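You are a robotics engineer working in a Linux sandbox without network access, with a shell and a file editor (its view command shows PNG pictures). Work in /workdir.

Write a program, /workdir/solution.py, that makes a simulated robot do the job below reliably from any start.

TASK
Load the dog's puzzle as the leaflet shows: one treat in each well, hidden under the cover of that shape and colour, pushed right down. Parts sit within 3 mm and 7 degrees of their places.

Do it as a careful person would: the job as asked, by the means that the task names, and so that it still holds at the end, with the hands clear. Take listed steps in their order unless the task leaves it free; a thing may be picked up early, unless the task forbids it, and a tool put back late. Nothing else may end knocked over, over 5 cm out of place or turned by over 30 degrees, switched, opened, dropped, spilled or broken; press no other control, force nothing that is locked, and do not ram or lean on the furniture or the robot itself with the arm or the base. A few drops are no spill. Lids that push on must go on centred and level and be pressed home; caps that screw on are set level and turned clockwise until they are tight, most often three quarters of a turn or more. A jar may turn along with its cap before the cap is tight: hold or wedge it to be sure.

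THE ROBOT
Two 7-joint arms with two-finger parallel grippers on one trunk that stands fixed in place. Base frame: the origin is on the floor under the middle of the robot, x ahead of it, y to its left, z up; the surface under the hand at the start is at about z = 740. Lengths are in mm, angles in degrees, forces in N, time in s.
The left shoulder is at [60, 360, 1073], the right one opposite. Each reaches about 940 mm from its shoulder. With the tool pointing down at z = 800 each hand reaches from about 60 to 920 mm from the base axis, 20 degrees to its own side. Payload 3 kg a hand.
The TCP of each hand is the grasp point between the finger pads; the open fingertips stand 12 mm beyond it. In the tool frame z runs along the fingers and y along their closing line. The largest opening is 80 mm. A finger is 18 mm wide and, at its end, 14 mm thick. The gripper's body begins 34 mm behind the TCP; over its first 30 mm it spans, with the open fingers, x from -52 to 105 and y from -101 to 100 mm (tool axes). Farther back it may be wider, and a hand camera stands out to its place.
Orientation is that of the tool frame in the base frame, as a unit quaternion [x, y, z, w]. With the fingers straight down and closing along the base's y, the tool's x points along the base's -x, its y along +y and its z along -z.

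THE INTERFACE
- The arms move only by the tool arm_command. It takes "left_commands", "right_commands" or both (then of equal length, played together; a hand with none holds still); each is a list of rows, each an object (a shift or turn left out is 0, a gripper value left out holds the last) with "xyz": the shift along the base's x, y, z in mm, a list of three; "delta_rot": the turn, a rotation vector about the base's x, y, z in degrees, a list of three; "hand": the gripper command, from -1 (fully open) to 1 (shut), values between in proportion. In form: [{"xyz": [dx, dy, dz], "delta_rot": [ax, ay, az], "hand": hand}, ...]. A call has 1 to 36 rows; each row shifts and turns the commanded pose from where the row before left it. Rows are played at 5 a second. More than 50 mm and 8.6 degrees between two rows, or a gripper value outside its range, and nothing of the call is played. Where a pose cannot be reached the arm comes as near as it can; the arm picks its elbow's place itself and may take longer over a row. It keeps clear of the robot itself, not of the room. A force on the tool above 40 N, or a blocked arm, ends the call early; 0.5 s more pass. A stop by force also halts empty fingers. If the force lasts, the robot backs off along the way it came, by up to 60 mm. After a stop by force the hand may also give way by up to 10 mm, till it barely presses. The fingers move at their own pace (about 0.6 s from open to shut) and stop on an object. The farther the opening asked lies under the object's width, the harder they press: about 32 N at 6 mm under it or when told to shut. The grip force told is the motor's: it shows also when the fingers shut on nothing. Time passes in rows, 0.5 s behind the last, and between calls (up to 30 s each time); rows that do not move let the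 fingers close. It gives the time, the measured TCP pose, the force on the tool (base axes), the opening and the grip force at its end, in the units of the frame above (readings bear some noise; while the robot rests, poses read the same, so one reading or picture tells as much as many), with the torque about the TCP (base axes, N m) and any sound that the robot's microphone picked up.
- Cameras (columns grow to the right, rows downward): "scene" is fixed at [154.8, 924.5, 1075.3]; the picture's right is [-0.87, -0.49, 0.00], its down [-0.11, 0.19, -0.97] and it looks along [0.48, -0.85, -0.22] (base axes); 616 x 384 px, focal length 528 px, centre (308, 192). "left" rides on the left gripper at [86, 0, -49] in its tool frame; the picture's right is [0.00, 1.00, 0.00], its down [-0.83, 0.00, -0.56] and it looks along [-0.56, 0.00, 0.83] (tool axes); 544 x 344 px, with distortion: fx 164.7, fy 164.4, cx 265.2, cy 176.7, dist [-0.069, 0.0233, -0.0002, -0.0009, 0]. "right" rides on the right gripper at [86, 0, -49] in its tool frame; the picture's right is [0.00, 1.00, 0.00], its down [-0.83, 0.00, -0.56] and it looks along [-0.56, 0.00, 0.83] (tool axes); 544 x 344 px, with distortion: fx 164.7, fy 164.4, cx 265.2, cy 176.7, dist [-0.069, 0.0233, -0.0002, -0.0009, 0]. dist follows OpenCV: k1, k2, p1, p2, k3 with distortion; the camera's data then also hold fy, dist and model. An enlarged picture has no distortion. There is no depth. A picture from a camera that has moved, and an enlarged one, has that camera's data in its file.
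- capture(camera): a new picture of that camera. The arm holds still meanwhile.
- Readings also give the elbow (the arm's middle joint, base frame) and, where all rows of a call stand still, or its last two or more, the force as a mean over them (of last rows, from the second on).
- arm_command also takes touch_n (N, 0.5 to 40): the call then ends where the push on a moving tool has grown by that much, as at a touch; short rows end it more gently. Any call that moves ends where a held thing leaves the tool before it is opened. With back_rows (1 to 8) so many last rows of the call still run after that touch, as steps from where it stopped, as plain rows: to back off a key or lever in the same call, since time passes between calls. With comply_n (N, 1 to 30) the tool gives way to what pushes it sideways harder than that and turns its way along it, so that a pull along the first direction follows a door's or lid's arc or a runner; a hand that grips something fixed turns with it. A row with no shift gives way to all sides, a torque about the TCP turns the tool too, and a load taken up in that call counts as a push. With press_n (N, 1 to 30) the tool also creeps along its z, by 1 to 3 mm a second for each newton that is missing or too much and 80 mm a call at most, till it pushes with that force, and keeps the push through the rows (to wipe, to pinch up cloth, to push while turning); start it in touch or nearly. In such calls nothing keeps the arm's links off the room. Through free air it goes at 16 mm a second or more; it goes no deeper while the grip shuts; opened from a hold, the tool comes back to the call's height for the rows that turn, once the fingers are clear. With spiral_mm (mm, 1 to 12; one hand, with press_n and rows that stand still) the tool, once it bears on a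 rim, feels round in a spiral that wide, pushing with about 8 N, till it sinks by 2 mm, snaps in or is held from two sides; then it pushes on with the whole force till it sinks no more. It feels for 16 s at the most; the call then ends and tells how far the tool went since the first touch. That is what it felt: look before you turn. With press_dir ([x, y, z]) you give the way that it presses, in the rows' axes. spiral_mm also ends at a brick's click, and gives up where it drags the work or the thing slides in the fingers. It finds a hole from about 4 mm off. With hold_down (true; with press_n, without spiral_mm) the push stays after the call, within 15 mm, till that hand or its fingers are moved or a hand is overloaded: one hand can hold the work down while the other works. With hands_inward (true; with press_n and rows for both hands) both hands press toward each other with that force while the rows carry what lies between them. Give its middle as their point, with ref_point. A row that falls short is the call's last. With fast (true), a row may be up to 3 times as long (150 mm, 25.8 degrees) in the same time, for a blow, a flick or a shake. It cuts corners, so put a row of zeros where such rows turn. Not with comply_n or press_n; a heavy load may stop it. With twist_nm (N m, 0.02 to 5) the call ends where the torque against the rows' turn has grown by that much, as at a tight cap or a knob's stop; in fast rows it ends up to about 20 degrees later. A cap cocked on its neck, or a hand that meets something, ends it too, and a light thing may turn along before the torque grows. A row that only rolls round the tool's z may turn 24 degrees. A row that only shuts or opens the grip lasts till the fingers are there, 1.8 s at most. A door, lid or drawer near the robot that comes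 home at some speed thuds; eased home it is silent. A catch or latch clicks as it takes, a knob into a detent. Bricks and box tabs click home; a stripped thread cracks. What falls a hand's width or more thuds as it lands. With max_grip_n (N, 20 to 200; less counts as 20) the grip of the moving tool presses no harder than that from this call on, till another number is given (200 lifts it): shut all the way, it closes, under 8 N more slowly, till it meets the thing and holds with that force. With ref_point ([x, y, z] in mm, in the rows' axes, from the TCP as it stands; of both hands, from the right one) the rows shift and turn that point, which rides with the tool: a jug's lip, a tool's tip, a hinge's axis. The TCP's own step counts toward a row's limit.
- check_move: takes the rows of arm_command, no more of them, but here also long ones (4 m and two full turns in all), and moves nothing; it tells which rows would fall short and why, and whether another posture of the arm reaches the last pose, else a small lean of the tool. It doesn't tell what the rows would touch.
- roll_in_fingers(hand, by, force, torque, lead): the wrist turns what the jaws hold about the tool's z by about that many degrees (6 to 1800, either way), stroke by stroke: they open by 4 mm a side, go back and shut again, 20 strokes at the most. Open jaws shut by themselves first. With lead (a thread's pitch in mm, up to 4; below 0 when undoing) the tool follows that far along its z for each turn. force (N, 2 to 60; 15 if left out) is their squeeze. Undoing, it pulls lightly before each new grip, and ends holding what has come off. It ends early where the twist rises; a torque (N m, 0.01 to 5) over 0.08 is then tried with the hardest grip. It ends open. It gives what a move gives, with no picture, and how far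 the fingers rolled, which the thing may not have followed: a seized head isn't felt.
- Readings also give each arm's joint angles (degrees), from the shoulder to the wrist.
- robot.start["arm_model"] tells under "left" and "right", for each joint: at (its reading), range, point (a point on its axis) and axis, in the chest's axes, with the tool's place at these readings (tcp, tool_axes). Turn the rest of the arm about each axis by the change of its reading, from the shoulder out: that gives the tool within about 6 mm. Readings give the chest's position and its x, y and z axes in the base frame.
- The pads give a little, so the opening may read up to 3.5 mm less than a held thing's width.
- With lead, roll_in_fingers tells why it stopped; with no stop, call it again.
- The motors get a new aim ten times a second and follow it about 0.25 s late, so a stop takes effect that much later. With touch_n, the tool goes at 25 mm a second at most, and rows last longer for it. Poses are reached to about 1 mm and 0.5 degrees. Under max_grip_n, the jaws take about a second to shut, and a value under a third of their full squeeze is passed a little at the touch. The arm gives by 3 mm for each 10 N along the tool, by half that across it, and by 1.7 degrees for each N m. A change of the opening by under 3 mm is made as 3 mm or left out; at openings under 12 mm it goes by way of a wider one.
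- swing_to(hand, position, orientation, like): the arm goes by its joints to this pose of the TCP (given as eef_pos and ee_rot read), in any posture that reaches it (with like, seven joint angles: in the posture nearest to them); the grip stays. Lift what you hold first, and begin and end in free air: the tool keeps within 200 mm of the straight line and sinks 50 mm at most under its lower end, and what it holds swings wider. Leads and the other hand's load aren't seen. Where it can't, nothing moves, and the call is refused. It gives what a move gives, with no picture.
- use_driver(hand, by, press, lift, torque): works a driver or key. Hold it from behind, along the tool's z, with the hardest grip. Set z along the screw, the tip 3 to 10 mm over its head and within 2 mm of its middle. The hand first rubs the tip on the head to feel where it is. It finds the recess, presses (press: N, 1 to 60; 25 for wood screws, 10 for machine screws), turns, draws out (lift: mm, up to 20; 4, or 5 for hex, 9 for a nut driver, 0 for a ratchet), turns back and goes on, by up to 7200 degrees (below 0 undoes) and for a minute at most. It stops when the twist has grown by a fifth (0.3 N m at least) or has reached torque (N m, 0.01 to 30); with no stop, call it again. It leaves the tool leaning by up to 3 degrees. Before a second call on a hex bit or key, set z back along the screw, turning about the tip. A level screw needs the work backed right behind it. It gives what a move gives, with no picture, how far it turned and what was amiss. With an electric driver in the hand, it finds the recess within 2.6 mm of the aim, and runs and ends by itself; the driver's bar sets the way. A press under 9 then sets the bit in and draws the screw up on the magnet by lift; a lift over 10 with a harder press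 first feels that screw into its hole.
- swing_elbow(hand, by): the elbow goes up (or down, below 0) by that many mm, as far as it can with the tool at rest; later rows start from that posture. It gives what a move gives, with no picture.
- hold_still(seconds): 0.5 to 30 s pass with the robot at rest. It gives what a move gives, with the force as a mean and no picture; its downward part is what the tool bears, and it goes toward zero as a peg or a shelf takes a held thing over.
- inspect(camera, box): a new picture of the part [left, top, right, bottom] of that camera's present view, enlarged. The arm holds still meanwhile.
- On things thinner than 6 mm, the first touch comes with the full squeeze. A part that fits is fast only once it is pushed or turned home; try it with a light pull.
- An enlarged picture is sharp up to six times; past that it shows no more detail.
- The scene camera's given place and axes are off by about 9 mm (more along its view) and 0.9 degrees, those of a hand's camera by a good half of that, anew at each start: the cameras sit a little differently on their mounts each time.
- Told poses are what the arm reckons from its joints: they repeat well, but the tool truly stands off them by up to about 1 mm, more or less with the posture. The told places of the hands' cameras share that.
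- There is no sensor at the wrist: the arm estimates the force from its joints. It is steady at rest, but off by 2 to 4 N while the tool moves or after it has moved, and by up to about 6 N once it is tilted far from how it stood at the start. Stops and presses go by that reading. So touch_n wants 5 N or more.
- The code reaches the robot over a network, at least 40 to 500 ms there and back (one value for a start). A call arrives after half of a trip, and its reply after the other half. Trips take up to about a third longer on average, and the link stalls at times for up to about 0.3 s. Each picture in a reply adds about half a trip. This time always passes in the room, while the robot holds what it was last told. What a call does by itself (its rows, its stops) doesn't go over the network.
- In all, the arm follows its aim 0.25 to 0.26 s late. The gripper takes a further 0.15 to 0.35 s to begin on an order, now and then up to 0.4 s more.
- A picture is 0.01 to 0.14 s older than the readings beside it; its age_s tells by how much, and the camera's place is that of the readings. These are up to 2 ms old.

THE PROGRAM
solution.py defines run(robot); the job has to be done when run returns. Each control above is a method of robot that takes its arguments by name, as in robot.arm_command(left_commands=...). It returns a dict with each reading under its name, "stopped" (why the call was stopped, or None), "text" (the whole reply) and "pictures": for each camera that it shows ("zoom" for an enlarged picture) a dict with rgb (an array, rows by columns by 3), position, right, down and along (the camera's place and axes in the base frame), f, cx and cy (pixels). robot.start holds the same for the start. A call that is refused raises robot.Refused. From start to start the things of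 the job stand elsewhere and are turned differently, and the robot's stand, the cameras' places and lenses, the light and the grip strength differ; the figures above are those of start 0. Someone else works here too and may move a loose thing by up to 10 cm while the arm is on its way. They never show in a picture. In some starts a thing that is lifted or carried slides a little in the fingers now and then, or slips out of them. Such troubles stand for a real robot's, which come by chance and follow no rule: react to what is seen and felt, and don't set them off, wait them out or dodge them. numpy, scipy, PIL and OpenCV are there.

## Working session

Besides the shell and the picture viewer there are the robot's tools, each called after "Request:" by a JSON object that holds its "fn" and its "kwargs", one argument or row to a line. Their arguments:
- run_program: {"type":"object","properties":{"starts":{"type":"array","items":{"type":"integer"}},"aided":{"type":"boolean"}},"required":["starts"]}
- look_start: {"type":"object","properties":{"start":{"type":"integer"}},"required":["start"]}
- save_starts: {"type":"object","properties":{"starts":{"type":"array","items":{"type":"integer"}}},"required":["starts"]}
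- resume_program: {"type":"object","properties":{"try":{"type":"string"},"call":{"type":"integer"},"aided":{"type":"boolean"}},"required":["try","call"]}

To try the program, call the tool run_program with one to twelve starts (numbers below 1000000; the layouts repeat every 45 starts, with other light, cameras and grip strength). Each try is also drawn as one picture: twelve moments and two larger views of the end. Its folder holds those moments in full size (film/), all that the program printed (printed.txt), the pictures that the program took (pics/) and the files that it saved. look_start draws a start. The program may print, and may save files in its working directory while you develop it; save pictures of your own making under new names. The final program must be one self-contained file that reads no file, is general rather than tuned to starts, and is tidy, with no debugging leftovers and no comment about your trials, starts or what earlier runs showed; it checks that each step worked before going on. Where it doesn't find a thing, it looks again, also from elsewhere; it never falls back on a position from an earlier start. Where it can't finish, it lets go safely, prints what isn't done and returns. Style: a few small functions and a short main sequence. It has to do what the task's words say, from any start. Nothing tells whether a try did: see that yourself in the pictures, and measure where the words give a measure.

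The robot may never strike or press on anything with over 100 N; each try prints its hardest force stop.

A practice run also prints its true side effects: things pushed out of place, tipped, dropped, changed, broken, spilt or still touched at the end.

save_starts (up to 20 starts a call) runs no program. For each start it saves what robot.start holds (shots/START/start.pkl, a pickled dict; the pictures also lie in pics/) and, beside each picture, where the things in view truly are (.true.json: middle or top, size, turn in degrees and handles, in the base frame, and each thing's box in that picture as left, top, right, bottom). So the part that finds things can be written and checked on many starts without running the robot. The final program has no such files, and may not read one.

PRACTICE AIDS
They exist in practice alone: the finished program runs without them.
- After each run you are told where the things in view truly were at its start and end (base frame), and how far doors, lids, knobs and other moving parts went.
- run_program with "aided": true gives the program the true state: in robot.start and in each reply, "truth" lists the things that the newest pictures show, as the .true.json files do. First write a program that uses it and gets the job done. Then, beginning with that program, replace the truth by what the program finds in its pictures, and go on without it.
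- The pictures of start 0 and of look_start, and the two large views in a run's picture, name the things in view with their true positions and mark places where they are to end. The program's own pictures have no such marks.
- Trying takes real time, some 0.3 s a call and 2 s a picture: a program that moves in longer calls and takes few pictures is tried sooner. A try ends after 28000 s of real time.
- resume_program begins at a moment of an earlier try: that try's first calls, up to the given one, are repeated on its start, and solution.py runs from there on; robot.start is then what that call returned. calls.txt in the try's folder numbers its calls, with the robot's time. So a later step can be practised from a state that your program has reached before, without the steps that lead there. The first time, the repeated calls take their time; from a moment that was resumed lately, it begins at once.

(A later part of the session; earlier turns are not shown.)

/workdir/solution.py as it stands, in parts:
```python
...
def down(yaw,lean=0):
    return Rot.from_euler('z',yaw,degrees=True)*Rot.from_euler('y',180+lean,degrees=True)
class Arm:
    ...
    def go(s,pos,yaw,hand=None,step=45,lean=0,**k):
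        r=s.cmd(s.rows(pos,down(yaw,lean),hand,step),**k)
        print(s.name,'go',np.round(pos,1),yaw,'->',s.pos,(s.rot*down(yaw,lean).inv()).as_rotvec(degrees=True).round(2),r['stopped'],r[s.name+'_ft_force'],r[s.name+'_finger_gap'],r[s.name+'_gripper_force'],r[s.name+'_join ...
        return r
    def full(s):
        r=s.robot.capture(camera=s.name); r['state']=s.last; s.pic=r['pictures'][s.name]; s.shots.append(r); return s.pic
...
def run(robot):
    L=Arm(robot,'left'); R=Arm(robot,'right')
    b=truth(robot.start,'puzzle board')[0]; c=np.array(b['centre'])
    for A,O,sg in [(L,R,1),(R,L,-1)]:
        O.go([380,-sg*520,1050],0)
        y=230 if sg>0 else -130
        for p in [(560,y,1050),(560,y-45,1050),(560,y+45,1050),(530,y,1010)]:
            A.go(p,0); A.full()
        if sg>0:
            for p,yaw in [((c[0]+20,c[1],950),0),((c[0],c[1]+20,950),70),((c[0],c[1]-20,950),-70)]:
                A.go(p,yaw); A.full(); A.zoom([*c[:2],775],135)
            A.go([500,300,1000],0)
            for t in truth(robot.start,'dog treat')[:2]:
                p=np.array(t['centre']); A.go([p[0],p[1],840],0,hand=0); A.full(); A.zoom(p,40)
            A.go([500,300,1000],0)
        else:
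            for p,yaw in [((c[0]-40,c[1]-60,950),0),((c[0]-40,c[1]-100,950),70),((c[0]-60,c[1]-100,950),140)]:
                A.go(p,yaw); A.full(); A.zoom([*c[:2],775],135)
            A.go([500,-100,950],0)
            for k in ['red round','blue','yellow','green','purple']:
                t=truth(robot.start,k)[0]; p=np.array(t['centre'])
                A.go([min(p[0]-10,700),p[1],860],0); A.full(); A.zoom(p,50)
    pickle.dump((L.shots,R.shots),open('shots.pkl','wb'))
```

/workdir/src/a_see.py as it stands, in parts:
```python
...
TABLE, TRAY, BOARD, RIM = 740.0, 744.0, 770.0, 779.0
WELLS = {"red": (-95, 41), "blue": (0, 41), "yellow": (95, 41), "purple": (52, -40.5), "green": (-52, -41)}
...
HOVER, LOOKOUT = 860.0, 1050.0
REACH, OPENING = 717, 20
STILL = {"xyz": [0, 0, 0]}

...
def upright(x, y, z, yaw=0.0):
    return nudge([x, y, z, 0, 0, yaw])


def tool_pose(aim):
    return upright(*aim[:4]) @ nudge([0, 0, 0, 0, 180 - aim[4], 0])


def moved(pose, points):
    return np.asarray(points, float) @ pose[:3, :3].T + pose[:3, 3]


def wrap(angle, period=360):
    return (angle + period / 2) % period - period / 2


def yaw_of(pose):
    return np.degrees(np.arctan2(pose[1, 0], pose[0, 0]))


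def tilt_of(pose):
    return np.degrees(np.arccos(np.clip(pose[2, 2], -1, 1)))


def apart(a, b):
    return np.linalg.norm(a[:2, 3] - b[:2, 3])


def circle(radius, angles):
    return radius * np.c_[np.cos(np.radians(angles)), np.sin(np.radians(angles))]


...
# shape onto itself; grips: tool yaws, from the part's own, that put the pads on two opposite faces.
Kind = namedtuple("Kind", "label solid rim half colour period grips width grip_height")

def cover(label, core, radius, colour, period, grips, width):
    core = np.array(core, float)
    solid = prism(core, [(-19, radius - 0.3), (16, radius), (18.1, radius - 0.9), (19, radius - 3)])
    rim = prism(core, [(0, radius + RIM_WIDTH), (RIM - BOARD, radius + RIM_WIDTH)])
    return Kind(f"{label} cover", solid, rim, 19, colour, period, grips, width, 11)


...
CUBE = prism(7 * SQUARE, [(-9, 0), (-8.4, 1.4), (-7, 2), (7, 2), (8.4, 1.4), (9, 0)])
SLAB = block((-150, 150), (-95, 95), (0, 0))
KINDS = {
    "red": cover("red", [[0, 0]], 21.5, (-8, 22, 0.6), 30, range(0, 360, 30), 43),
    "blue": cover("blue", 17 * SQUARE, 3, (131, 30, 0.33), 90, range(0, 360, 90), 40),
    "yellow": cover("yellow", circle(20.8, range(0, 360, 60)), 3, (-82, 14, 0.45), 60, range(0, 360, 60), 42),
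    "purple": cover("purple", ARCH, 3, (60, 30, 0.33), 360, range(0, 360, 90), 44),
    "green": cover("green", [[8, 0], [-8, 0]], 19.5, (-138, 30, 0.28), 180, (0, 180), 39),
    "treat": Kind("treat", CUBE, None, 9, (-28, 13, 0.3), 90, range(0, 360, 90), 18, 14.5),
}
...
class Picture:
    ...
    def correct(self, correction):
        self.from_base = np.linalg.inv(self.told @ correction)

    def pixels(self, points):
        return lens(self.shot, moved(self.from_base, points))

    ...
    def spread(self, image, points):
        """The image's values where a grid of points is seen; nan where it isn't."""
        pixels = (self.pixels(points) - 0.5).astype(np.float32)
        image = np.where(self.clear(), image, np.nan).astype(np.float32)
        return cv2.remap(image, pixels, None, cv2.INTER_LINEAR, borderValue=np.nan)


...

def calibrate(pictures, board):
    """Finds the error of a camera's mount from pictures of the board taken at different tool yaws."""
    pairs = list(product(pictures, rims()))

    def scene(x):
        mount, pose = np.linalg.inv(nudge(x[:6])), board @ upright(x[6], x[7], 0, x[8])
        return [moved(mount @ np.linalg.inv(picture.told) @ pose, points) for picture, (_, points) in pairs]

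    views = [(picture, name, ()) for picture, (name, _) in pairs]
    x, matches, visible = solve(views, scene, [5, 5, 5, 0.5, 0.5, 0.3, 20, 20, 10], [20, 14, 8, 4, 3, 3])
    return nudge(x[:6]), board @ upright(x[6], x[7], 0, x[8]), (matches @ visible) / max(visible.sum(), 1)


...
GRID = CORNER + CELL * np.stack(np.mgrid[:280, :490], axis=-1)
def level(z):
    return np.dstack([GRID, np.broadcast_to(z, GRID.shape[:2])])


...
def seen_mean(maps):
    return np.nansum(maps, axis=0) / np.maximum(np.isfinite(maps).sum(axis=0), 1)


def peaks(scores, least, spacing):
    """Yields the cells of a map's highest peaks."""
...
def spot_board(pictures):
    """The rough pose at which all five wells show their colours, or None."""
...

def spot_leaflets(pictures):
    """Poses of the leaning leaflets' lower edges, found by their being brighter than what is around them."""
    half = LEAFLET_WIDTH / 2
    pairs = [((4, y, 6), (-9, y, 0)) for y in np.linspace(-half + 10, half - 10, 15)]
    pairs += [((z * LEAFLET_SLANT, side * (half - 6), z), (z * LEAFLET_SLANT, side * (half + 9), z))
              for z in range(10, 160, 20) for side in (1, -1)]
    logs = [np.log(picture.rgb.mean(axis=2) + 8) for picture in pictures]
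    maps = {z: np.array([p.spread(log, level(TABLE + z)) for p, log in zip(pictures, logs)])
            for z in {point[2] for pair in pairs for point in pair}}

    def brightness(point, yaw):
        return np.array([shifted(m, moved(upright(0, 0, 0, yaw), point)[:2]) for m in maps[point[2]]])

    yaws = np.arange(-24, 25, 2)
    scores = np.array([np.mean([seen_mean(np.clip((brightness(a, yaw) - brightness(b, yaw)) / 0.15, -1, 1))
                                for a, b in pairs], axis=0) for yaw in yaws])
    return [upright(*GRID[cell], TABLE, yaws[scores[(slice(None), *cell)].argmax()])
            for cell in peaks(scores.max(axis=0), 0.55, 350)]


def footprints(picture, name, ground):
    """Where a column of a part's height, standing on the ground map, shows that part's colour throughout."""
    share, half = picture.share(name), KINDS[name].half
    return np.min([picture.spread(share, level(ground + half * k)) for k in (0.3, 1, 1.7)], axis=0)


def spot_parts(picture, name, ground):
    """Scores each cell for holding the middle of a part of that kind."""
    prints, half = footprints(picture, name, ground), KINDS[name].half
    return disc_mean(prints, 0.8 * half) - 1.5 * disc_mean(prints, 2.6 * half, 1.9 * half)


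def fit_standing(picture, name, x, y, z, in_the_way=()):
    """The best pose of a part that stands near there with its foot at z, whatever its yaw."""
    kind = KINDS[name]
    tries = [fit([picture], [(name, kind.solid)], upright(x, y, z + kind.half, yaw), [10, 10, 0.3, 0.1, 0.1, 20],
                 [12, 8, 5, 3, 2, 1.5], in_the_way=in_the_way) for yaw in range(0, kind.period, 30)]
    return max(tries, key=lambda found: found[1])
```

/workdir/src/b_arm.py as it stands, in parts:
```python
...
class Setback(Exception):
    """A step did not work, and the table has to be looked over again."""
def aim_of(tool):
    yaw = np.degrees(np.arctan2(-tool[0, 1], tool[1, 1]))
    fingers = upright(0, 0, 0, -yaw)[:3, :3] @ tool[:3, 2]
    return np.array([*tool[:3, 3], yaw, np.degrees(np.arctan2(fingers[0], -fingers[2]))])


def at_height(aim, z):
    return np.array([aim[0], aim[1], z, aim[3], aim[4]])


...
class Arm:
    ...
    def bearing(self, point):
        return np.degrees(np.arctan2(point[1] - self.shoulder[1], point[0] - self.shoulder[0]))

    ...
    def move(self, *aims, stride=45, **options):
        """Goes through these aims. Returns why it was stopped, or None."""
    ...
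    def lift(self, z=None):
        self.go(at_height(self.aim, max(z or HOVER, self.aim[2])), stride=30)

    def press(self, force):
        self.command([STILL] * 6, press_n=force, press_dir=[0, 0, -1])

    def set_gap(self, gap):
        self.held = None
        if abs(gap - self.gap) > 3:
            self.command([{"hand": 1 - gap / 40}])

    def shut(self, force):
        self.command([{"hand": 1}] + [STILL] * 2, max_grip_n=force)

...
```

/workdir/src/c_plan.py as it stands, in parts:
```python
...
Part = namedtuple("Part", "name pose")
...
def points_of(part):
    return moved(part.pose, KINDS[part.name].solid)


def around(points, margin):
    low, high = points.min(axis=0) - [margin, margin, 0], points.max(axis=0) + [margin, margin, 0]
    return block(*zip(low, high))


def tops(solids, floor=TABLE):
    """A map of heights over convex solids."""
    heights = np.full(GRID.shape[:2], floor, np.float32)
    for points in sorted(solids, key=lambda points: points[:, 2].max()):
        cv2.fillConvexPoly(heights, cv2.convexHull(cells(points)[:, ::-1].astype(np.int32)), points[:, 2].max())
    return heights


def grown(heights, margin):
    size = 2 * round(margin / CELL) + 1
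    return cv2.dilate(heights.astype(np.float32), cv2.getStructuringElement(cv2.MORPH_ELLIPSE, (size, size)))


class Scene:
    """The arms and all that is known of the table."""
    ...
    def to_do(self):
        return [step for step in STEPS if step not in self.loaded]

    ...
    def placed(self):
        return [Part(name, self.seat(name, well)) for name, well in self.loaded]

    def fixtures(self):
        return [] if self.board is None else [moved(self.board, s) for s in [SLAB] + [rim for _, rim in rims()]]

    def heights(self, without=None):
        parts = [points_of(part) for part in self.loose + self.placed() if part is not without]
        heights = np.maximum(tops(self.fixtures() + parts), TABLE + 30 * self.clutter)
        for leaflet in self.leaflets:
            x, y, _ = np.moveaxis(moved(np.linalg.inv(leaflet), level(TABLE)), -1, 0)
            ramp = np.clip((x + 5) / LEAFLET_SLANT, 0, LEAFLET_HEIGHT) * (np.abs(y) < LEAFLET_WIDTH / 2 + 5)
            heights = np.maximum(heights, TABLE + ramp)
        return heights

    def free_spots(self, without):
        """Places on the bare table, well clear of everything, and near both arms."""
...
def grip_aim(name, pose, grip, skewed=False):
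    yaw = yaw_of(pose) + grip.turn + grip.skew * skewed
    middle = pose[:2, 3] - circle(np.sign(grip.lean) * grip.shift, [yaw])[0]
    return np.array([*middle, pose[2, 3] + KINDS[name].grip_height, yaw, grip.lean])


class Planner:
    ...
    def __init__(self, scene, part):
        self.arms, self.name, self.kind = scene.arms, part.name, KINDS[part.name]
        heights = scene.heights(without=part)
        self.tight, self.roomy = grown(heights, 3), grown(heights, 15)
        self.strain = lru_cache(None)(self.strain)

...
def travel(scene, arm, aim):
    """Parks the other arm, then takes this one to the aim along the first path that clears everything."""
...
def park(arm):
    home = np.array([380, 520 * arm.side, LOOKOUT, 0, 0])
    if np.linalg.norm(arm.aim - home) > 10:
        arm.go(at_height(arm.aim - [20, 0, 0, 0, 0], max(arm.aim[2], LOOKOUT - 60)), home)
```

```bash
cd /workdir; python3 - <<'E'
s=open('src/c_plan.py').read()
s=s.replace("heights = np.maximum(tops(self.fixtures() + parts), TABLE + 30 * self.clutter)","heights = tops(self.fixtures() + parts)")
s=s.replace("self.tight, self.roomy = grown(heights, 3), grown(heights, 15)","self.tight, self.roomy = grown(heights, 3), grown(np.maximum(heights, TABLE + 30 * scene.clutter), 15)")
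open('src/c_plan.py','w').write(s)
E
cat > src/d_job.py <<'E'


# ---------------------------------------------------------------- looking the table over

VIEWPOINTS = [(0, 470, 330), (0, 610, 200), (1, 600, -170), (1, 460, -90),
              (0, 430, 90), (0, 580, 540), (1, 520, -380), (0, 700, 30)]


def views(scene):
    """Yields an arm and its picture from one viewpoint after the other."""
    for index, x, y in VIEWPOINTS:
        arm = scene.arms[index]
        travel(scene, arm, [x, y, LOOKOUT, 0, 0])
        yield arm, arm.look()


def calibrate_camera(scene, arm):
    """Looks at the board from three sides, to correct both the camera's mount and the board's pose."""
    offset = scene.board[:2, 3] - arm.shoulder[:2]
    spot = arm.shoulder[:2] + offset * min(1, 680 / np.linalg.norm(offset))
    pictures = []
    for twist in (70, 0, -70):
        travel(scene, arm, [*spot, 950, arm.bearing(spot) + arm.side * (twist - 25), 0])
        pictures.append(arm.look(moved(scene.board, np.c_[circle(135, range(0, 360, 20)), np.full(18, 5)])))
    arm.correction, board, match = calibrate(pictures, scene.board)
    if match < 0.6:
        raise Setback("the wells can't be made out")
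    scene.board = board


def map_table(scene):
    """Finds the board and the leaflets, and tells bare table from clutter."""
    seen, scene.board = [], None
    for view in views(scene):
        seen.append(view)
        pictures = [picture for _, picture in seen]
        if len(seen) >= 4 and (board := spot_board(pictures)) is not None:
            break
    else:
        raise Setback("the board is nowhere to be seen")
    scene.board = board
    for arm in reversed(scene.arms):
        calibrate_camera(scene, arm)
    for arm, picture in seen:
        picture.correct(arm.correction)
    scene.leaflets = spot_leaflets(pictures)
    scene.bare = seen_mean([picture.spread(table_like(picture), level(TABLE)) for picture in pictures]) > 0.6
    scene.clutter = seen_mean([p.spread(np.abs(p.chroma) > 0.3, level(TABLE + 15)) for p in pictures]) > 0.9


def table_like(picture):
    logs = cv2.medianBlur(np.log(picture.rgb.mean(axis=2) + 8), 3)
    grey = np.abs(picture.chroma) < 0.2
    usual = np.nanmedian(picture.spread(np.where(grey, logs, np.nan), level(TABLE))[30:150, 150:350])
    return grey & (np.abs(logs - usual) < 0.3)


def missing(scene, name):
    return sum(step[0] == name for step in scene.to_do()) > sum(part.name == name for part in scene.loose)


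def find_parts(scene):
    """Goes from viewpoint to viewpoint until every part that is still to be loaded has been measured."""
    scene.loose = []
    ground, taken = tops([moved(scene.board, SLAB)]), grown(scene.heights(), 6) > RIM + 1
    for arm, picture in views(scene):
        for name, kind in KINDS.items():
            for cell in islice(peaks(spot_parts(picture, name, ground) * ~taken, 0.35, 30), 8):
                guess = Part(name, upright(*GRID[cell], ground[cell] + kind.half))
                known = [part for part in scene.loose + scene.placed() if part.name == name]
                if missing(scene, name) and all(apart(guess.pose, part.pose) > 17 for part in known):
                    pose, match = fit_standing(arm.look(around(points_of(guess), 18)), name, guess.pose)
                    if match > 0.75 and all(apart(pose, part.pose) > 12 for part in known):
                        scene.loose.append(Part(name, pose))
        if not any(missing(scene, name) for name in KINDS):
            break
    scene.clutter = scene.clutter & (grown(tops(scene.fixtures() + list(map(points_of, scene.loose))), 21) <= TABLE)


# ---------------------------------------------------------------- handling the parts

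def measure(picture, part, sigma=(6, 6, 0.5, 0.2, 0.2, 8), **options):
    """The part as this picture shows it, near the pose where it is expected."""
    pose, match = fit([picture], [(part.name, KINDS[part.name].solid)], part.pose, sigma, [14, 8, 4, 2, 1.5], **options)
    if match < 0.6:
        raise Setback(f"the {KINDS[part.name].label} is not where it was expected")
    return Part(part.name, pose)


def remeasure(scene, arm, part):
    seen = measure(arm.look(around(points_of(part), 18)), part)
    scene.loose = [seen if other is part else other for other in scene.loose]
    return seen


def measure_well(scene, picture, well, in_the_way=()):
    """The pose of the well's floor as this picture shows it."""
    pose, match = fit([picture], [(well, KINDS[well].rim)], scene.board @ upright(*WELLS[well], 0),
                      [4, 4, 0.7, 0.1, 0.1, 0.7], [10, 5, 3, 2, 1.5], in_the_way=in_the_way)
    if match < 0.5:
        scene.board = None
        raise Setback(f"the {well} well is not where it was expected")
    return pose


def rim_points(scene, well):
    return moved(scene.board @ upright(*WELLS[well], 0), KINDS[well].rim)


def pick(scene, part, seat):
    """Takes the part up, measuring it anew over it and before the fingers close. Returns the route to take."""
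    kind = KINDS[part.name]
    for _ in range(3):
        route, expected = plan(scene, part, seat), part.pose
        arm = route.arm
        travel(scene, arm, at_height(grip_aim(part.name, part.pose, route.grip, skewed=True), HOVER))
        arm.set_gap(kind.width + OPENING)
        part = remeasure(scene, arm, part)
        if apart(part.pose, expected) < 8:
            break
    aim = grip_aim(part.name, part.pose, route.grip, skewed=True)
    arm.go(at_height(aim, HOVER), at_height(aim, aim[2] + 45), stride=25)
    arm.go(aim, stride=8, touch_n=9)
    part = remeasure(scene, arm, part)
    if np.linalg.norm((closer := grip_aim(part.name, part.pose, route.grip, skewed=True))[:2] - aim[:2]) > 1.5:
        arm.go(at_height(closer, aim[2]), stride=3, touch_n=9)
    arm.shut(kind.squeeze)
    if abs(arm.gap - kind.width + 2) > 6:
        raise Setback(f"the fingers did not get hold of the {kind.label}")
    hold = np.linalg.inv(tool_pose(grip_aim(part.name, part.pose, route.grip))) @ part.pose
    arm.held, scene.loose = Part(part.name, hold), [other for other in scene.loose if other is not part]
    arm.lift()
    return route


def in_hand(arm):
    return Part(arm.held.name, arm.tool @ arm.held.pose)


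def aim_for(arm, goal):
    """The aim that stands the held part on the goal."""
    aim = aim_of(goal @ np.linalg.inv(arm.held.pose))
    foot = [0, 0, -KINDS[arm.held.name].half]
    aim[:3] += moved(goal, foot) - moved(tool_pose(aim) @ arm.held.pose, foot)
    return aim


def bring_over(scene, arm, goal):
    """Carries the held part over its goal and measures how it sits in the fingers. Returns the picture."""
    travel(scene, arm, at_height(aim_for(arm, goal), HOVER))
    both = np.vstack([points_of(in_hand(arm)), around(points_of(Part(arm.held.name, goal)), 12)])
    picture = arm.look(around(both, 8) if arm.held.name == "treat" else both)
    seen = measure(picture, in_hand(arm), (4, 0.7, 3, 0.7, 8, 1), axes=arm.tool)
    arm.held = Part(seen.name, np.linalg.inv(arm.tool) @ seen.pose)
    return picture


def lower(arm, goal):
    """Lowers the held part onto the goal until it touches. Returns the TCP's height with the part right down."""
    aim = aim_for(arm, goal)
    arm.go(at_height(aim, arm.aim[2]), at_height(aim, aim[2] + 16), stride=15)
    arm.move(at_height(aim, aim[2] - 1.5), stride=3, touch_n=6)
    return aim[2]


def release(arm):
    arm.set_gap(arm.gap + 14)
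    arm.lift()


def set_down(scene, arm, goal):
    """Stands the held part on the table."""
    name = arm.held.name
    bring_over(scene, arm, goal)
    if lower(arm, goal) < arm.aim[2] - 6:
        raise Setback(f"something is in the way of the {KINDS[name].label}")
    release(arm)
    scene.loose.append(Part(name, goal))


def seat_seen(scene, picture, arm, well, goal):
    floor = measure_well(scene, picture, well, [points_of(in_hand(arm))])
    turn = wrap(yaw_of(goal) - yaw_of(floor))
    period = KINDS[arm.held.name].period
    return floor @ upright(0, 0, KINDS[arm.held.name].half, period * round(turn / period))


def put_treat(scene, arm, well, goal):
    picture = bring_over(scene, arm, goal)
    goal = seat_seen(scene, picture, arm, well, goal)
    if lower(arm, goal) < arm.aim[2] - 6:
        raise Setback(f"something is in the way in the {well} well")
    release(arm)
    picture = arm.look(around(rim_points(scene, well), 12))
    floor, treat = measure_well(scene, picture, well), measure(picture, Part("treat", goal))
    if apart(treat.pose, floor) < 1.8 and abs(wrap(yaw_of(treat.pose) - yaw_of(floor), 90)) < 4.5:
        scene.loaded.add(("treat", well))
    else:
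        scene.loose.append(treat)


def put_cover(scene, arm, well, goal):
    for _ in range(3):
        picture = bring_over(scene, arm, goal)
        goal = seat_seen(scene, picture, arm, well, goal)
        treat, match = fit([picture], [("treat", CUBE)], scene.seat("treat", well), (3, 3, 0.5, 0.2, 0.2, 5), [6, 3, 2, 1.5], in_the_way=[points_of(in_hand(arm))])
        if match < 0.4:
            scene.loaded.discard(("treat", well))
            raise Setback(f"the treat is gone from the {well} well")
        depth = lower(arm, goal)
        if arm.aim[2] > depth + 1:
            arm.press(10)
        if arm.aim[2] < depth + 5.5:
            break
        arm.lift()
    else:
        raise Setback(f"the {well} cover does not go into its well")
    arm.set_gap(arm.gap + 14)
    arm.lift(arm.aim[2] + 35)
    push_home(arm, well, goal)
    scene.loaded.add((well, well))


def push_home(arm, well, goal):
    """Presses on the cover with the closed fingertips, harder each time, until it is felt to be right down."""
    aim = np.array([*goal[:2, 3], BOARD + 2 * KINDS[well].half, *arm.aim[3:]])
    aim[:3] -= 12 * tool_pose(aim)[:3, 2] - [0, 0, 9 * abs(np.sin(np.radians(aim[4])))]
    arm.set_gap(13)
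    arm.move(at_height(aim, aim[2] + 14), at_height(aim, aim[2] - 2), stride=4, touch_n=7)
    for force in (14, 22, 30):
        arm.press(force)
        if (high := arm.aim[2] - aim[2]) < 1.5:
            break
    arm.lift()
    if abs(high) > 2.5:
        raise Setback(f"the {well} cover is not right down")


def load(scene, name, well):
    """Does one step of the leaflet, or brings its part to where the step can be done."""
    seat = scene.seat(name, well)
    parts = [part for part in scene.loose if part.name == name]
    if not parts:
        raise Setback(f"no {KINDS[name].label} was found")
    route = pick(scene, min(parts, key=lambda part: apart(part.pose, seat)), seat)
    if apart(route.goal, seat) > 1:
        set_down(scene, route.arm, route.goal)
    elif name == "treat":
        put_treat(scene, route.arm, well, route.goal)
    else:
        put_cover(scene, route.arm, well, route.goal)


def recover(scene):
    """Gets the hands clear and empty, and finds the board and the parts anew."""
    for arm in scene.arms:
        if not arm.held:
            arm.set_gap(max(arm.gap, 30) if arm.gap < 12 else arm.gap + 10 if arm.gap < 50 else arm.gap)
        arm.lift()
    if scene.board is None:
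        map_table(scene)
    for arm in scene.arms:
        if arm.held:
            spot = scene.free_spots(None)[0]
            set_down(scene, arm, upright(*spot, TABLE + KINDS[arm.held.name].half, yaw_of(in_hand(arm).pose)))
    find_parts(scene)


def run(robot):
    scene, unsure = Scene(robot), True
    for _ in range(TURNS):
        try:
            if unsure:
                recover(scene)
            unsure = False
            if not scene.to_do():
                break
            load(scene, *scene.to_do()[0])
        except Setback as setback:
            print(f"Looking again: {setback}.")
            unsure = True
    for arm in scene.arms:
        park(arm)
    for name, well in scene.to_do():
        print(f"Not done: the {KINDS[name].label} is not in the {well} well.")
E
python3 - <<'E'
s=open('/workdir/src/a_see.py').read()
s=s.replace('width grip_height")','width grip_height squeeze")').replace('grips, width, 11)','grips, width, 11, 30)').replace('18, 14.5)','18, 14.5, 20)')
s=s.replace('STILL = {','TURNS = 22\nSTILL = {')
a=s.index('def fit_standing')
s=s[:a]+'''def fit_standing(picture, name, pose):
    """The best pose of a part that stands near that one, whatever its yaw."""
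    tries = [fit([picture], [(name, KINDS[name].solid)], pose @ upright(0, 0, 0, yaw), [10, 10, 0.3, 0.1, 0.1, 20],
                 [12, 8, 5, 3, 2, 1.5]) for yaw in range(0, KINDS[name].period, 30)]
    return max(tries, key=lambda found: found[1])
'''
open('/workdir/src/a_see.py','w').write(s)
E
cat > dev/hooks.py <<'E'


# ==== development hooks
import time as _time, pickle as _pickle, traceback as _tb
np.set_printoptions(suppress=True, linewidth=220, precision=1)
_LOG = open("log.txt", "w"); _N = [0]; _R = [None]; _SHOTS = []
def _log(*a): print(*a, file=_LOG, flush=True)
def _p(m): return np.r_[m[:3, 3], yaw_of(m), tilt_of(m)]
_fit = fit
def fit(pictures, solids, pose, sigma, reaches, **k):
    out, match = _fit(pictures, solids, pose, sigma, reaches, **k)
    who = _tb.extract_stack(limit=4)
    if who[-2].name not in ("fit_standing", "<listcomp>", "<genexpr>"):
        p = pictures[0]
        _log("   fit", who[-3].name, who[-2].name, solids[0][0], _p(pose), "d", _p(out) - _p(pose), "match %.2f" % match, "pic", p.n)
        _draw(p, [(n, moved(out, s)) for n, s in solids], "%.2f" % match)
    return out, match
def _draw(p, solids, text):
    if not hasattr(p, "im"): p.im = np.ascontiguousarray(p.rgb[..., ::-1].astype(np.uint8)); p.k = 0
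    for n, s in solids:
        cv2.polylines(p.im, [cv2.convexHull((np.clip(p.pixels(s) - .5, -2000, 2000) * 16).astype(np.int32))], True, (255, 255, 255), 1, cv2.LINE_AA, 4)
    p.k += 1; cv2.putText(p.im, solids[0][0] + " " + text, (380, 18 * p.k), 0, .5, (0, 255, 255), 1)
    cv2.imwrite("o%03d.jpg" % p.n, p.im)
_fs = fit_standing
def fit_standing(picture, name, pose):
    out, match = _fs(picture, name, pose)
    _log("   standing", name, _p(pose), "->", _p(out), "match %.2f" % match, "pic", picture.n); _draw(picture, [(name, moved(out, KINDS[name].solid))], "%.2f" % match)
    return out, match
_look = Arm.look
def look(self, points=None):
    p = _look(self, points); _N[0] += 1; p.n = _N[0]
    _SHOTS.append(dict(n=p.n, arm=self.name, shot=p.shot, correction=self.correction, tool=p.tool, gap=p.gap, cast=p.cast, truth=_T[0]))
    if points is None: cv2.imwrite("o%03d.jpg" % p.n, p.rgb[..., ::-1].astype(np.uint8)); _log("   wide", p.n)
    return p
Arm.look = look
_T = [None]
_cmd = Arm.command
def command(self, rows, **o):
    try: return _cmd(self, rows, **o)
    finally:
        r = self.reading; _T[0] = r.get("truth")
        _log("  %s t%.0f n%d" % (self.name[0].upper(), r["clock"], len(rows)), o or "", self.aim, "gap", self.gap, "F", r[self.name + "_ft_force"], "J", np.round(r[self.name + "_joint angles"]).astype(int), r["stopped"] or "")
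Arm.command = command
def _trace(name, show):
    f = globals()[name]
    def g(*a, **k):
        _log(name, show(*a, **k)); return f(*a, **k)
    globals()[name] = g
_trace("load", lambda s, n, w: (n, w)); _trace("recover", lambda s: ""); _trace("find_parts", lambda s: "")
_trace("lower", lambda a, g: (_p(g), aim_for(a, g))); _trace("push_home", lambda a, w, g: "")
_plan = plan
def plan(scene, part, seat):
    r = _plan(scene, part, seat); _log(" plan", part.name, _p(part.pose), r.arm.name, r.grip, "goal", _p(r.goal), "cost %.1f" % r.cost); return r
_cal = calibrate
def calibrate(p, b):
    c, b, m = _cal(p, b); _log("calibrate", c[:3, 3], _p(b), m); return c, b, m
_si = Setback.__init__
def _init(self, m): _si(self, m); _log("SETBACK", m, "pic", _N[0])
Setback.__init__ = _init
_sc = Scene.__init__
def _sinit(self, robot): _sc(self, robot); _R[0] = self
Scene.__init__ = _sinit
_run = run
def run(robot):
    t0 = _time.time()
    try: _run(robot)
    finally:
        s = _R[0]; _log("END", len(s.loaded), "pics", _N[0], "real", round(_time.time() - t0), "leaflets", [_p(l) for l in s.leaflets])
        _pickle.dump(dict(shots=_SHOTS, board=s.board, leaflets=s.leaflets, bare=s.bare, clutter=s.clutter), open("shots.pkl", "wb"))
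E
cat > build.sh <<'E'
#!/bin/bash
cd /workdir
cat src/[a-z]_*.py > solution.py
[ "$1" = final ] || cat dev/hooks.py >> solution.py
python3 -m py_compile solution.py && wc -l solution.py
E
chmod +x build.sh; ./build.sh
```

```text
1006 solution.py
```

Request:
{"fn": "run_program", "kwargs": {
  "starts": [0,3]
}}

```text
start 0: the program ran to its end; ended at 580 s after 367 calls; force stops 1, the hardest at 40 N; side effects: none; picture: runs/009_start0/film.png
truly, at the start (base frame, mm): puzzle board middle [612.0, 217.0, 759.0], turned 162.0 degrees; dog treat middle [641.0, 494.0, 753.0], turned -92.0 degrees; red round cover middle [636.0, -67.0, 759.0], turned -1.0 degrees; dog treat middle [648.0, 442.0, 753.0], turned -89.0 degrees; blue square cover middle [726.0, 18.0, 759.0], turned 60.0 degrees; dog treat middle [705.0, 503.0, 753.0], turned -75.0 degrees; yellow hexagonal cover middle [502.0, -9.0, 759.0], turned 42.0 degrees; dog treat middle [712.0, 451.0, 753.0], turned -80.0 degrees; green oval cover middle [679.0, -157.0, 759.0], turned 91.0 degrees; dog treat middle [773.0, 486.0, 753.0], turned -92.0 degrees; purple arched cover middle [600.0, 0.0, 759.0], turned -2.0 degrees; feeder cover middle [670.0, -305.0, 754.0], turned -90.0 degrees; ant moat middle [815.0, -295.0, 753.0], turned -90.0 degrees; hanger rod middle [815.0, -390.0, 795.0], turned 90.0 degrees; nectar dish middle [690.0, -530.0, 774.0], turned -90.0 degrees
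truly, at the end (base frame, mm): puzzle board middle [612.0, 217.0, 759.0], turned 162.0 degrees; dog treat middle [509.0, 206.0, 779.0], turned -108.0 degrees; red round cover middle [636.0, -67.0, 759.0], turned -1.0 degrees; dog treat middle [691.0, 151.0, 779.0], turned -108.0 degrees; blue square cover middle [726.0, 18.0, 759.0], turned 60.0 degrees; dog treat middle [573.0, 273.0, 779.0], turned -107.0 degrees; yellow hexagonal cover middle [502.0, -9.0, 759.0], turned 42.0 degrees; dog treat middle [601.0, 183.0, 779.0], turned -107.0 degrees; green oval cover middle [679.0, -157.0, 759.0], turned 91.0 degrees; dog treat middle [773.0, 486.0, 753.0], turned -92.0 degrees; purple arched cover middle [600.0, 0.0, 759.0], turned -2.0 degrees; nectar dish middle [690.0, -530.0, 774.0], turned -90.0 degrees; feeder flower middle [585.0, -765.0, 746.0], turned -67.0 degrees; feeder flower middle [655.0, -695.0, 746.0], turned -21.0 degrees
Looking again: the treat is not where it was expected.
Not done: the treat is not in the purple well.
Not done: the treat is not in the green well.
Not done: the red cover is not in the red well.
Not done: the blue cover is not in the blue well.
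Not done: the yellow cover is not in the yellow well.
Not done: the purple cover is not in the purple well.
Not done: the green cover is not in the green well.

start 3: the program ran to its end; ended at 554 s after 425 calls; force stops 0; side effects: none; picture: runs/009_start3/film.png
truly, at the start (base frame, mm): puzzle board middle [554.0, 74.0, 759.0], turned -8.0 degrees; dog treat middle [560.0, 334.0, 753.0], turned -85.0 degrees; red round cover middle [658.0, -156.0, 759.0], turned -167.0 degrees; dog treat middle [574.0, 284.0, 753.0], turned -81.0 degrees; blue square cover middle [725.0, -213.0, 759.0], turned -72.0 degrees; dog treat middle [623.0, 351.0, 753.0], turned -68.0 degrees; yellow hexagonal cover middle [476.0, -142.0, 759.0], turned -148.0 degrees; dog treat middle [636.0, 301.0, 753.0], turned -73.0 degrees; green oval cover middle [519.0, -246.0, 759.0], turned -86.0 degrees; dog treat middle [692.0, 343.0, 753.0], turned -85.0 degrees; purple arched cover middle [703.0, -88.0, 759.0], turned -7.0 degrees; treat plate middle [630.0, 326.0, 746.0], turned -75.0 degrees; feeder cover middle [670.0, -405.0, 754.0], turned -90.0 degrees; puzzle leaflet middle [976.0, -9.0, 873.0], turned -80.0 degrees; ant moat middle [815.0, -395.0, 753.0], turned -90.0 degrees
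truly, at the end (base frame, mm): puzzle board middle [554.0, 74.0, 759.0], turned -8.0 degrees; dog treat middle [560.0, 334.0, 753.0], turned -85.0 degrees; red round cover middle [658.0, -156.0, 759.0], turned -167.0 degrees; dog treat middle [465.0, 123.0, 779.0], turned -98.0 degrees; blue square cover middle [725.0, -213.0, 759.0], turned -72.0 degrees; dog treat middle [623.0, 351.0, 753.0], turned -68.0 degrees; yellow hexagonal cover middle [476.0, -142.0, 759.0], turned -148.0 degrees; dog treat middle [636.0, 301.0, 753.0], turned -73.0 degrees; green oval cover middle [519.0, -246.0, 759.0], turned -86.0 degrees; dog treat middle [692.0, 343.0, 753.0], turned -85.0 degrees; purple arched cover middle [703.0, -88.0, 759.0], turned -7.0 degrees; feeder cover middle [670.0, -405.0, 754.0], turned -90.0 degrees; treat plate middle [630.0, 326.0, 746.0], turned -75.0 degrees; nectar dish middle [690.0, -630.0, 774.0], turned -90.0 degrees
Looking again: the treat is not where it was expected.
Not done: the treat is not in the red well.
Not done: the treat is not in the blue well.
Not done: the treat is not in the yellow well.
Not done: the treat is not in the purple well.
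Not done: the treat is not in the green well.
Not done: the red cover is not in the red well.
Not done: the blue cover is not in the blue well.
Not done: the yellow cover is not in the yellow well.
Not done: the purple cover is not in the purple well.
Not done: the green cover is not in the green well.
```

```bash
cd /workdir; head -120 runs/009_start3/log.txt | cut -c1-230; tail -1 runs/009_start3/log.txt
```

```text
recover 
  L t1 n3  [ 659.7  162.4 1063.8    0.1   -0. ] gap 80.0 F [0.3, 0.1, 0.2] J [ 13  15   6 100  -2  65  19] 
  R t2 n3  [ 501.  -351.1 1066.7    0.1   -0. ] gap 80.0 F [0.2, 0.0, 0.1] J [  1 -18   0 139   0  59   1] 
  R t4 n8  [ 379.9 -519.9 1049.7    0.1   -0. ] gap 80.0 F [-0.1, -1.1, 1.2] J [-11 -34 -15 154 -10  60 -19] 
  L t7 n10  [ 470.1  329.8 1049.9    0.1   -0. ] gap 80.0 F [-0.1, 1.0, -1.1] J [  6 -22  -2 145  -1  57   5] 
   wide 1
  L t10 n9  [ 609.5  199.6 1049.9    0.1   -0. ] gap 80.0 F [-1.5, 0.6, -0.3] J [ 11   5   5 115  -1  60  17] 
   wide 2
  L t13 n12  [ 380.1  520.7 1049.9   -0.5    0. ] gap 80.0 F [-1.1, 0.2, -0.3] J [ -8 -34 -17 153 -11  60 -18] 
  R t16 n14  [ 599.6 -169.7 1050.7   -0.     0. ] gap 80.0 F [0.9, -1.5, 0.2] J [  9   5  11 115  -1  60  20] 
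   wide 3
  R t18 n8  [ 460.   -90.2 1049.7   -0.     0. ] gap 80.0 F [0.1, 0.3, 0.7] J [ 16 -10  18 133   4  57  31] 
   wide 4
  R t21 n11  [552.6  71.6 950.   -4.    0.2] gap 80.0 F [0.6, -2.6, -1.1] J [ 24  27  20 101 -11  54  52] 
  R t25 n13  [552.7  71.8 950.1  66.2  -0.3] gap 80.0 F [0.5, -0.5, 0.9] J [ 15  29  30 101 -18  55 -14] 
  R t28 n13  [553.9  71.6 950.4 136.3   0. ] gap 80.0 F [-1.3, -1.2, 0.7] J [  4  34  43 100 -26  58 -79] 
calibrate [ 4.6 -2.   0.1] [553.7  73.3 770.   -8.1   0. ] 0.919732441471572
  R t33 n21  [ 379.3 -520.9 1048.9   -0.    -0.1] gap 80.0 F [1.0, -0.3, 0.7] J [-47 -34  19 154  12  60 -37] 
  L t37 n17  [553.5  72.7 950.2  15.1  -0.1] gap 80.0 F [-0.8, -0.4, -1.7] J [ 13  13  18 121  -5  46  49] 
  L t40 n13  [553.9  73.3 950.3 -55.2   0.1] gap 80.0 F [0.4, 1.0, 0.0] J [  6  14  25 121  -8  46 -20] 
  L t43 n13  [ 553.8   73.4  950.3 -125.1   -0.2] gap 80.0 F [0.2, 1.0, 0.3] J [ -2  15  33 121 -11  46 -87] 
calibrate [-1.2  4.8 -1.1] [552.9  73.1 770.   -7.8   0. ] 0.9591666666666667
find_parts 
  L t50 n22  [ 471.4  329.2 1049.6    0.1   -0.1] gap 80.0 F [0.0, 1.4, 0.2] J [-22 -24  25 145  12  58  -5] 
   wide 11
   standing red [457. 135. 789.   0.   0.] -> [457.4 138.3 789.   -0.7   0. ] match 0.29 pic 12
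   standing red [ 652. -156.  759.    0.    0.] -> [ 654.8 -157.1  758.9   -6.2    0. ] match 0.93 pic 13
   standing blue [550. 123. 789.   0.   0.] -> [546.5 126.3 789.   -7.7   0. ] match 0.35 pic 14
   standing blue [ 727. -219.  759.    0.    0.] -> [ 721.4 -214.   759.    17.5    0. ] match 0.89 pic 15
   standing yellow [ 469. -144.  759.    0.    0.] -> [ 473.3 -143.2  758.9   31.7    0. ] match 0.96 pic 16
   standing purple [697. -96. 759.   0.   0.] -> [699.5 -89.2 758.9  -7.1   0. ] match 0.97 pic 17
   standing green [490.  51. 789.   0.   0.] -> [489.8  56.9 789.   27.    0. ] match 0.29 pic 18
   standing green [ 805. -381.  759.    0.    0.] -> [ 791.8 -363.1  758.9  139.8    0. ] match 0.35 pic 19
   standing green [ 520. -228.  759.    0.    0.] -> [ 515.7 -247.5  759.    92.9    0. ] match 1.00 pic 20
   standing treat [574. 282. 749.   0.   0.] -> [574.  283.  749.    8.7   0. ] match 0.85 pic 21
   standing treat [637. 300. 749.   0.   0.] -> [637.4 300.  749.   15.9   0. ] match 1.00 pic 22
   standing treat [562. 333. 749.   0.   0.] -> [560.4 333.8 749.   94.9   0. ] match 0.94 pic 23
   standing treat [625. 351. 749.   0.   0.] -> [623.8 350.8 749.   20.4   0. ] match 0.80 pic 24
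   standing treat [694. 342. 749.   0.   0.] -> [693.8 342.4 749.    5.7   0. ] match 1.00 pic 25
load ('treat', 'red')
 plan treat [574.  283.  749.    8.7   0. ] left Grip(turn=270, lean=0, skew=0, shift=0) goal [464.3 126.6 779.   -7.8   0. ] cost 0.5
  L t57 n19  [573.3 283.  859.5 -81.2   0.1] gap 80.0 F [1.0, 1.6, -0.3] J [-10  16  18 134  -9  31 -66] 
  L t58 n1  [573.2 283.  859.6 -81.2   0.1] gap 38.2 F [0.8, 1.6, -0.4] J [-10  16  18 134  -9  31 -66] 
   fit remeasure measure treat [574.  283.  749.    8.7   0. ] d [-0.8 -1.   0.  -0.1  0. ] match 0.88 pic 26
  L t60 n6  [573.  282.2 808.6 -81.6   0.1] gap 38.2 F [-0.9, 0.8, -0.3] J [ -9  24  16 133 -15  25 -62] 
  L t63 n8 {'touch_n': 9} [573.3 282.4 763.7 -81.6   0.1] gap 38.2 F [-2.4, 1.6, 0.0] J [ -7  31  13 131 -19  20 -59] 
   fit remeasure measure treat [573.2 282.  749.    8.7   0. ] d [ 1.2 -3.1  0.3 -1.3  0. ] match 0.81 pic 27
  L t64 n4 {'touch_n': 9} [574.4 279.2 763.8 -82.3  -0.3] gap 38.2 F [0.3, 0.4, -0.4] J [ -6  31  13 130 -19  21 -60] 
  L t67 n3 {'max_grip_n': 20} [574.4 279.2 763.8 -82.3  -0.3] gap 16.9 F [0.4, 0.5, -0.4] J [ -6  31  13 130 -19  21 -60] 
  L t68 n6  [574.  279.2 859.5 -82.3  -0.2] gap 16.9 F [-0.4, 1.5, -1.8] J [-11  17  20 133 -11  31 -65] 
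  L t71 n10  [464.2 126.7 859.7 -97.7   0.1] gap 16.9 F [-0.8, 2.2, -1.4] J [ -1  10  29 144 -11  27 -60] 
   fit bring_over measure treat [464.2 126.7 845.2  -7.7   0.1] d [-0.4  1.5  1.   0.1  2.1] match 1.00 pic 28
   fit seat_seen measure_well red [464.3 126.6 770.   -7.8   0. ] d [-0.   0.8  0.6 -0.   0. ] match 1.00 pic 28
lower (array([464.3, 127.4, 779.6,  -7.8,   0. ]), array([464.6, 125.4, 793. , -97.9,  -2.1]))
  L t73 n7  [464.6 125.4 809.2 -98.2  -1.8] gap 16.9 F [-0.9, 0.5, 0.0] J [  4  19  23 142 -24  23 -50] 
  L t75 n8 {'touch_n': 6} [465.2 125.1 791.8 -97.8  -2.3] gap 16.9 F [-0.4, 0.6, -1.3] J [  7  22  20 141 -27  22 -47] 
  L t76 n1  [465.2 125.2 791.9 -97.8  -2.3] gap 31.0 F [-0.4, 0.6, -1.2] J [  7  22  20 141 -27  22 -47] 
  L t78 n5  [464.3 125.2 860.3 -97.8  -2.5] gap 31.0 F [0.9, 0.6, -1.6] J [  1  11  28 143 -15  29 -56] 
   fit put_treat measure_well red [464.3 126.6 770.   -7.8   0. ] d [ 0.   0.4  0.7 -0.   0. ] match 1.00 pic 29
   fit put_treat measure treat [464.3 127.4 779.6  -7.8   0. ] d [ 0.9  3.6 -0.1  0.6  0. ] match 0.69 pic 29
load ('treat', 'red')
 plan treat [465.2 131.  779.5  -7.2   0. ] right Grip(turn=90, lean=0, skew=0, shift=0) goal [464.3 126.6 779.   -7.8   0. ] cost 0.0
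  L t82 n18  [ 380.7  520.4 1049.6   -0.2   -0.1] gap 31.0 F [0.8, 0.0, -0.6] J [-36 -33   9 154   6  59 -32] 
  R t87 n23  [464.6 131.7 860.   82.8   0.3] gap 80.0 F [1.5, -0.6, -0.6] J [  9  42  46 106 -40  49  -8] 
  R t89 n1  [464.6 131.7 860.   82.8   0.3] gap 37.8 F [1.5, -1.0, -0.7] J [  9  42  46 106 -40  49  -8] 
   fit remeasure measure treat [465.2 131.  779.5  -7.2   0. ] d [ 0.6  0.  -0.2 -0.2 -0. ] match 0.99 pic 30
  R t90 n4  [465.7 130.7 838.8  82.8  -0. ] gap 37.8 F [2.2, -0.3, 0.4] J [ 10  45  45 105 -41  48  -7] 
  R t93 n8 {'touch_n': 9} [465.7 131.7 794.2  82.7   0.3] gap 37.8 F [3.2, -0.7, 0.9] J [ 12  49  42 104 -46  45  -5] 
   fit remeasure measure treat [465.8 131.  779.3  -7.4   0. ] d [ 0.3  1.5 -0.4  0.3  0. ] match 0.80 pic 31
  R t94 n3 {'touch_n': 9} [466.1 132.8 793.9  82.8  -0.4] gap 37.8 F [0.7, -0.8, 0.4] J [ 12  50  42 103 -45  46  -5] 
  R t96 n3 {'max_grip_n': 20} [466.1 132.7 794.   82.7  -0.4] gap 16.7 F [0.6, -0.6, 0.4] J [ 12  50  42 103 -45  46  -5] 
  R t98 n5  [466.  132.9 859.4  82.8  -0.4] gap 16.7 F [1.6, -2.0, 0.5] J [  9  43  46 105 -40  50  -8] 
  R t100 n5  [464.5 126.3 859.9  82.3  -0. ] gap 16.7 F [1.6, -0.7, 1.8] J [  8  42  46 106 -40  49  -8] 
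   fit bring_over measure treat [464.4 126.3 845.4  -7.7   0.3] d [ 0.6  0.8 -1.5  0.1  0.4] match 0.98 pic 32
   fit seat_seen measure_well red [464.3 126.6 770.   -7.8   0. ] d [ 0.5 -1.1  0.8 -0.   0. ] match 1.00 pic 32
lower (array([464.9, 125.6, 779.8,  -7.8,   0. ]), array([464.2, 124.6, 795.7,  82.1,   0.7]))
  R t102 n7  [464.1 124.8 812.3  81.8   0.9] gap 16.7 F [0.4, -0.6, 0.7] J [ 10  47  43 106 -45  44  -4] 
  R t104 n9 {'touch_n': 6} [464.2 124.4 794.2  81.8   0.9] gap 16.7 F [0.6, -1.1, 2.6] J [ 11  48  41 106 -46  43  -4] 
  R t105 n1  [464.2 124.4 794.1  82.3   0.9] gap 30.8 F [1.2, -1.4, 1.4] J [ 11  48  42 106 -46  43  -4] 
  R t107 n5  [464.5 124.9 859.9  82.3   0.7] gap 30.8 F [0.7, -0.5, 0.6] J [  7  42  47 107 -40  48  -8] 
   fit put_treat measure_well red [464.3 126.6 770.   -7.8   0. ] d [ 0.7 -1.1  0.8  0.   0. ] match 1.00 pic 33
   fit put_treat measure treat [464.9 125.6 779.8  -7.8   0. ] d [-0.1 -3.5 -0.2 -0.4  0. ] match 0.75 pic 33
load ('treat', 'red')
 plan treat [464.8 122.1 779.6  -8.2   0. ] right Grip(turn=90, lean=0, skew=0, shift=0) goal [464.3 126.6 779.   -7.8   0. ] cost 0.0
  R t108 n5  [464.9 121.7 859.9  81.4   0. ] gap 30.8 F [0.9, 0.0, 1.2] J [  8  41  46 107 -40  49  -7] 
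  R t110 n1  [464.9 121.7 859.8  81.4   0. ] gap 37.8 F [1.1, 0.1, 1.2] J [  8  41  46 107 -40  49  -7] 
   fit remeasure measure treat [464.8 122.1 779.6  -8.2   0. ] d [-0.1  0.8 -0.2 -0.   0. ] match 0.95 pic 34
  R t111 n4  [464.4 122.6 838.9  81.9  -0.3] gap 37.8 F [1.7, -1.6, 0.9] J [  8  44  46 107 -42  48  -6] 
  R t114 n8 {'touch_n': 9} [464.9 122.7 794.3  81.8   0.4] gap 37.8 F [0.9, -0.1, 0.0] J [ 11  48  42 106 -46  44  -4] 
   fit remeasure measure treat [464.7 122.9 779.4  -8.3   0. ] d [ 0.5  1.5 -0.4 -0.2 -0. ] match 0.75 pic 35
  R t115 n3 {'touch_n': 9} [465.2 124.8 793.4  81.2  -0.3] gap 37.8 F [2.0, 0.5, -0.1] J [ 12  49  42 105 -45  45  -4] 
  R t117 n3 {'max_grip_n': 20} [465.2 124.8 793.5  81.2  -0.3] gap 16.7 F [1.8, 0.6, 0.0] J [ 12  49  42 105 -45  45  -4] 
  R t119 n5  [465.2 125.  860.3  81.2  -0.1] gap 16.7 F [1.3, 0.8, -1.6] J [  8  42  46 107 -40  49  -7] 
  R t120 n5  [464.8 125.9 860.   82.5  -0.2] gap 16.7 F [0.5, -0.2, 0.2] J [  8  42  46 107 -40  49  -8] 
   fit bring_over measure treat [464.8 125.9 845.5  -7.5   0.2] d [ 0.5  0.6 -1.3  0.1 -0. ] match 1.00 pic 36
   fit seat_seen measure_well red [464.3 126.6 770.   -7.8   0. ] d [ 0.5 -0.9  0.8  0.   0. ] match 1.00 pic 36
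lower (array([464.8, 125.8, 779.8,  -7.8,   0. ]), array([464.3, 125.2, 795.6,  82.1,  -0.2]))
  R t122 n7  [463.8 125.6 811.9  81.9  -0.3] gap 16.7 F [0.7, -1.0, 2.4] J [ 10  47  43 105 -44  46  -5] 
  R t124 n8 {'touch_n': 6} [464.  124.9 793.7  82.3  -0.1] gap 16.7 F [2.0, -0.9, -0.7] J [ 11  49  42 105 -46  44  -4] 
  R t126 n1  [465.1 125.3 793.9  82.5  -0.2] gap 30.8 F [1.9, 0.7, 1.2] J [ 11  49  42 105 -46  44  -4] 
  R t127 n5  [464.6 125.2 859.8  82.5  -0.2] gap 30.8 F [1.0, 0.9, -0.2] J [  8  42  47 106 -40  50  -8] 
   fit put_treat measure_well red [464.3 126.6 770.   -7.8   0. ] d [ 0.6 -0.9  0.8  0.   0. ] match 1.00 pic 37
   fit put_treat measure treat [464.8 125.8 779.8  -7.8   0. ] d [ 0.4 -3.2 -0.2 -0.6  0. ] match 0.75 pic 37
load ('treat', 'red')
 plan treat [465.2 122.5 779.6  -8.4   0. ] right Grip(turn=90, lean=0, skew=0, shift=0) goal [464.3 126.6 779.   -7.8   0. ] cost 0.0
  R t129 n5  [465.3 122.3 859.5  81.4   0.3] gap 30.8 F [1.2, -1.6, 0.1] J [  7  42  47 107 -40  49  -7] 
  R t130 n1  [465.3 122.4 859.5  81.4   0.3] gap 37.8 F [1.2, -1.4, -0.2] J [  7  42  47 107 -40  49  -7] 
   fit remeasure measure treat [465.2 122.5 779.6  -8.4   0. ] d [ 0.2  0.1 -0.2 -0.6  0. ] match 0.91 pic 38
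  R t131 n4  [465.4 122.8 839.1  80.9   0.1] gap 37.8 F [1.1, 0.0, 0.2] J [  9  43  44 107 -42  47  -5] 
  R t134 n8 {'touch_n': 9} [465.3 122.4 794.2  80.9  -0.2] gap 37.8 F [1.9, -1.0, 1.1] J [ 11  49  42 105 -46  44  -3] 
   fit remeasure measure treat [465.4 122.7 779.4  -9.    0. ] d [ 0.2  1.8 -0.4  0.4 -0. ] match 0.88 pic 39
  R t135 n3 {'touch_n': 9} [465.6 124.4 794.   81.4  -0.2] gap 37.8 F [1.2, -0.3, 0.2] J [ 11  49  42 105 -46  45  -4] 
  R t137 n3 {'max_grip_n': 20} [465.6 124.4 794.   81.4  -0.2] gap 16.5 F [1.2, -0.3, 0.1] J [ 11  49  42 105 -46  45  -4] 
  R t139 n5  [465.2 124.3 859.6  81.4   0. ] gap 16.5 F [1.4, -0.3, -0.1] J [  8  42  47 107 -40  49  -7] 
  R t140 n5  [464.4 126.5 860.3  82.5  -0. ] gap 16.5 F [1.7, -0.7, -1.0] J [  8  42  47 106 -40  49  -8] 
   fit bring_over measure treat [464.4 126.5 845.8  -7.5   0. ] d [ 0.6  0.8 -2.1  0.1  0.6] match 1.00 pic 40
   fit seat_seen measure_well red [464.3 126.6 770.   -7.8   0. ] d [ 0.4 -1.   0.8 -0.   0. ] match 1.00 pic 40
lower (array([464.7, 125.6, 779.8,  -7.8,   0. ]), array([464.1, 124.6, 796.4,  82.1,   0.6]))
  R t143 n7  [464.5 125.4 812.2  81.8   0.7] gap 16.5 F [0.5, -0.9, 0.9] J [ 11  46  42 106 -44  44  -5] 
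  R t145 n8 {'touch_n': 6} [463.7 124.2 795.1  82.3   0.4] gap 16.5 F [0.8, -0.3, 0.7] J [ 11  49  42 105 -46  44  -5] 
END 0 pics 135 real 571 leaflets [array([883., -24., 740.,   8.,   0.]), array([ 883., -633.,  740.,    0.,    0.])]
```

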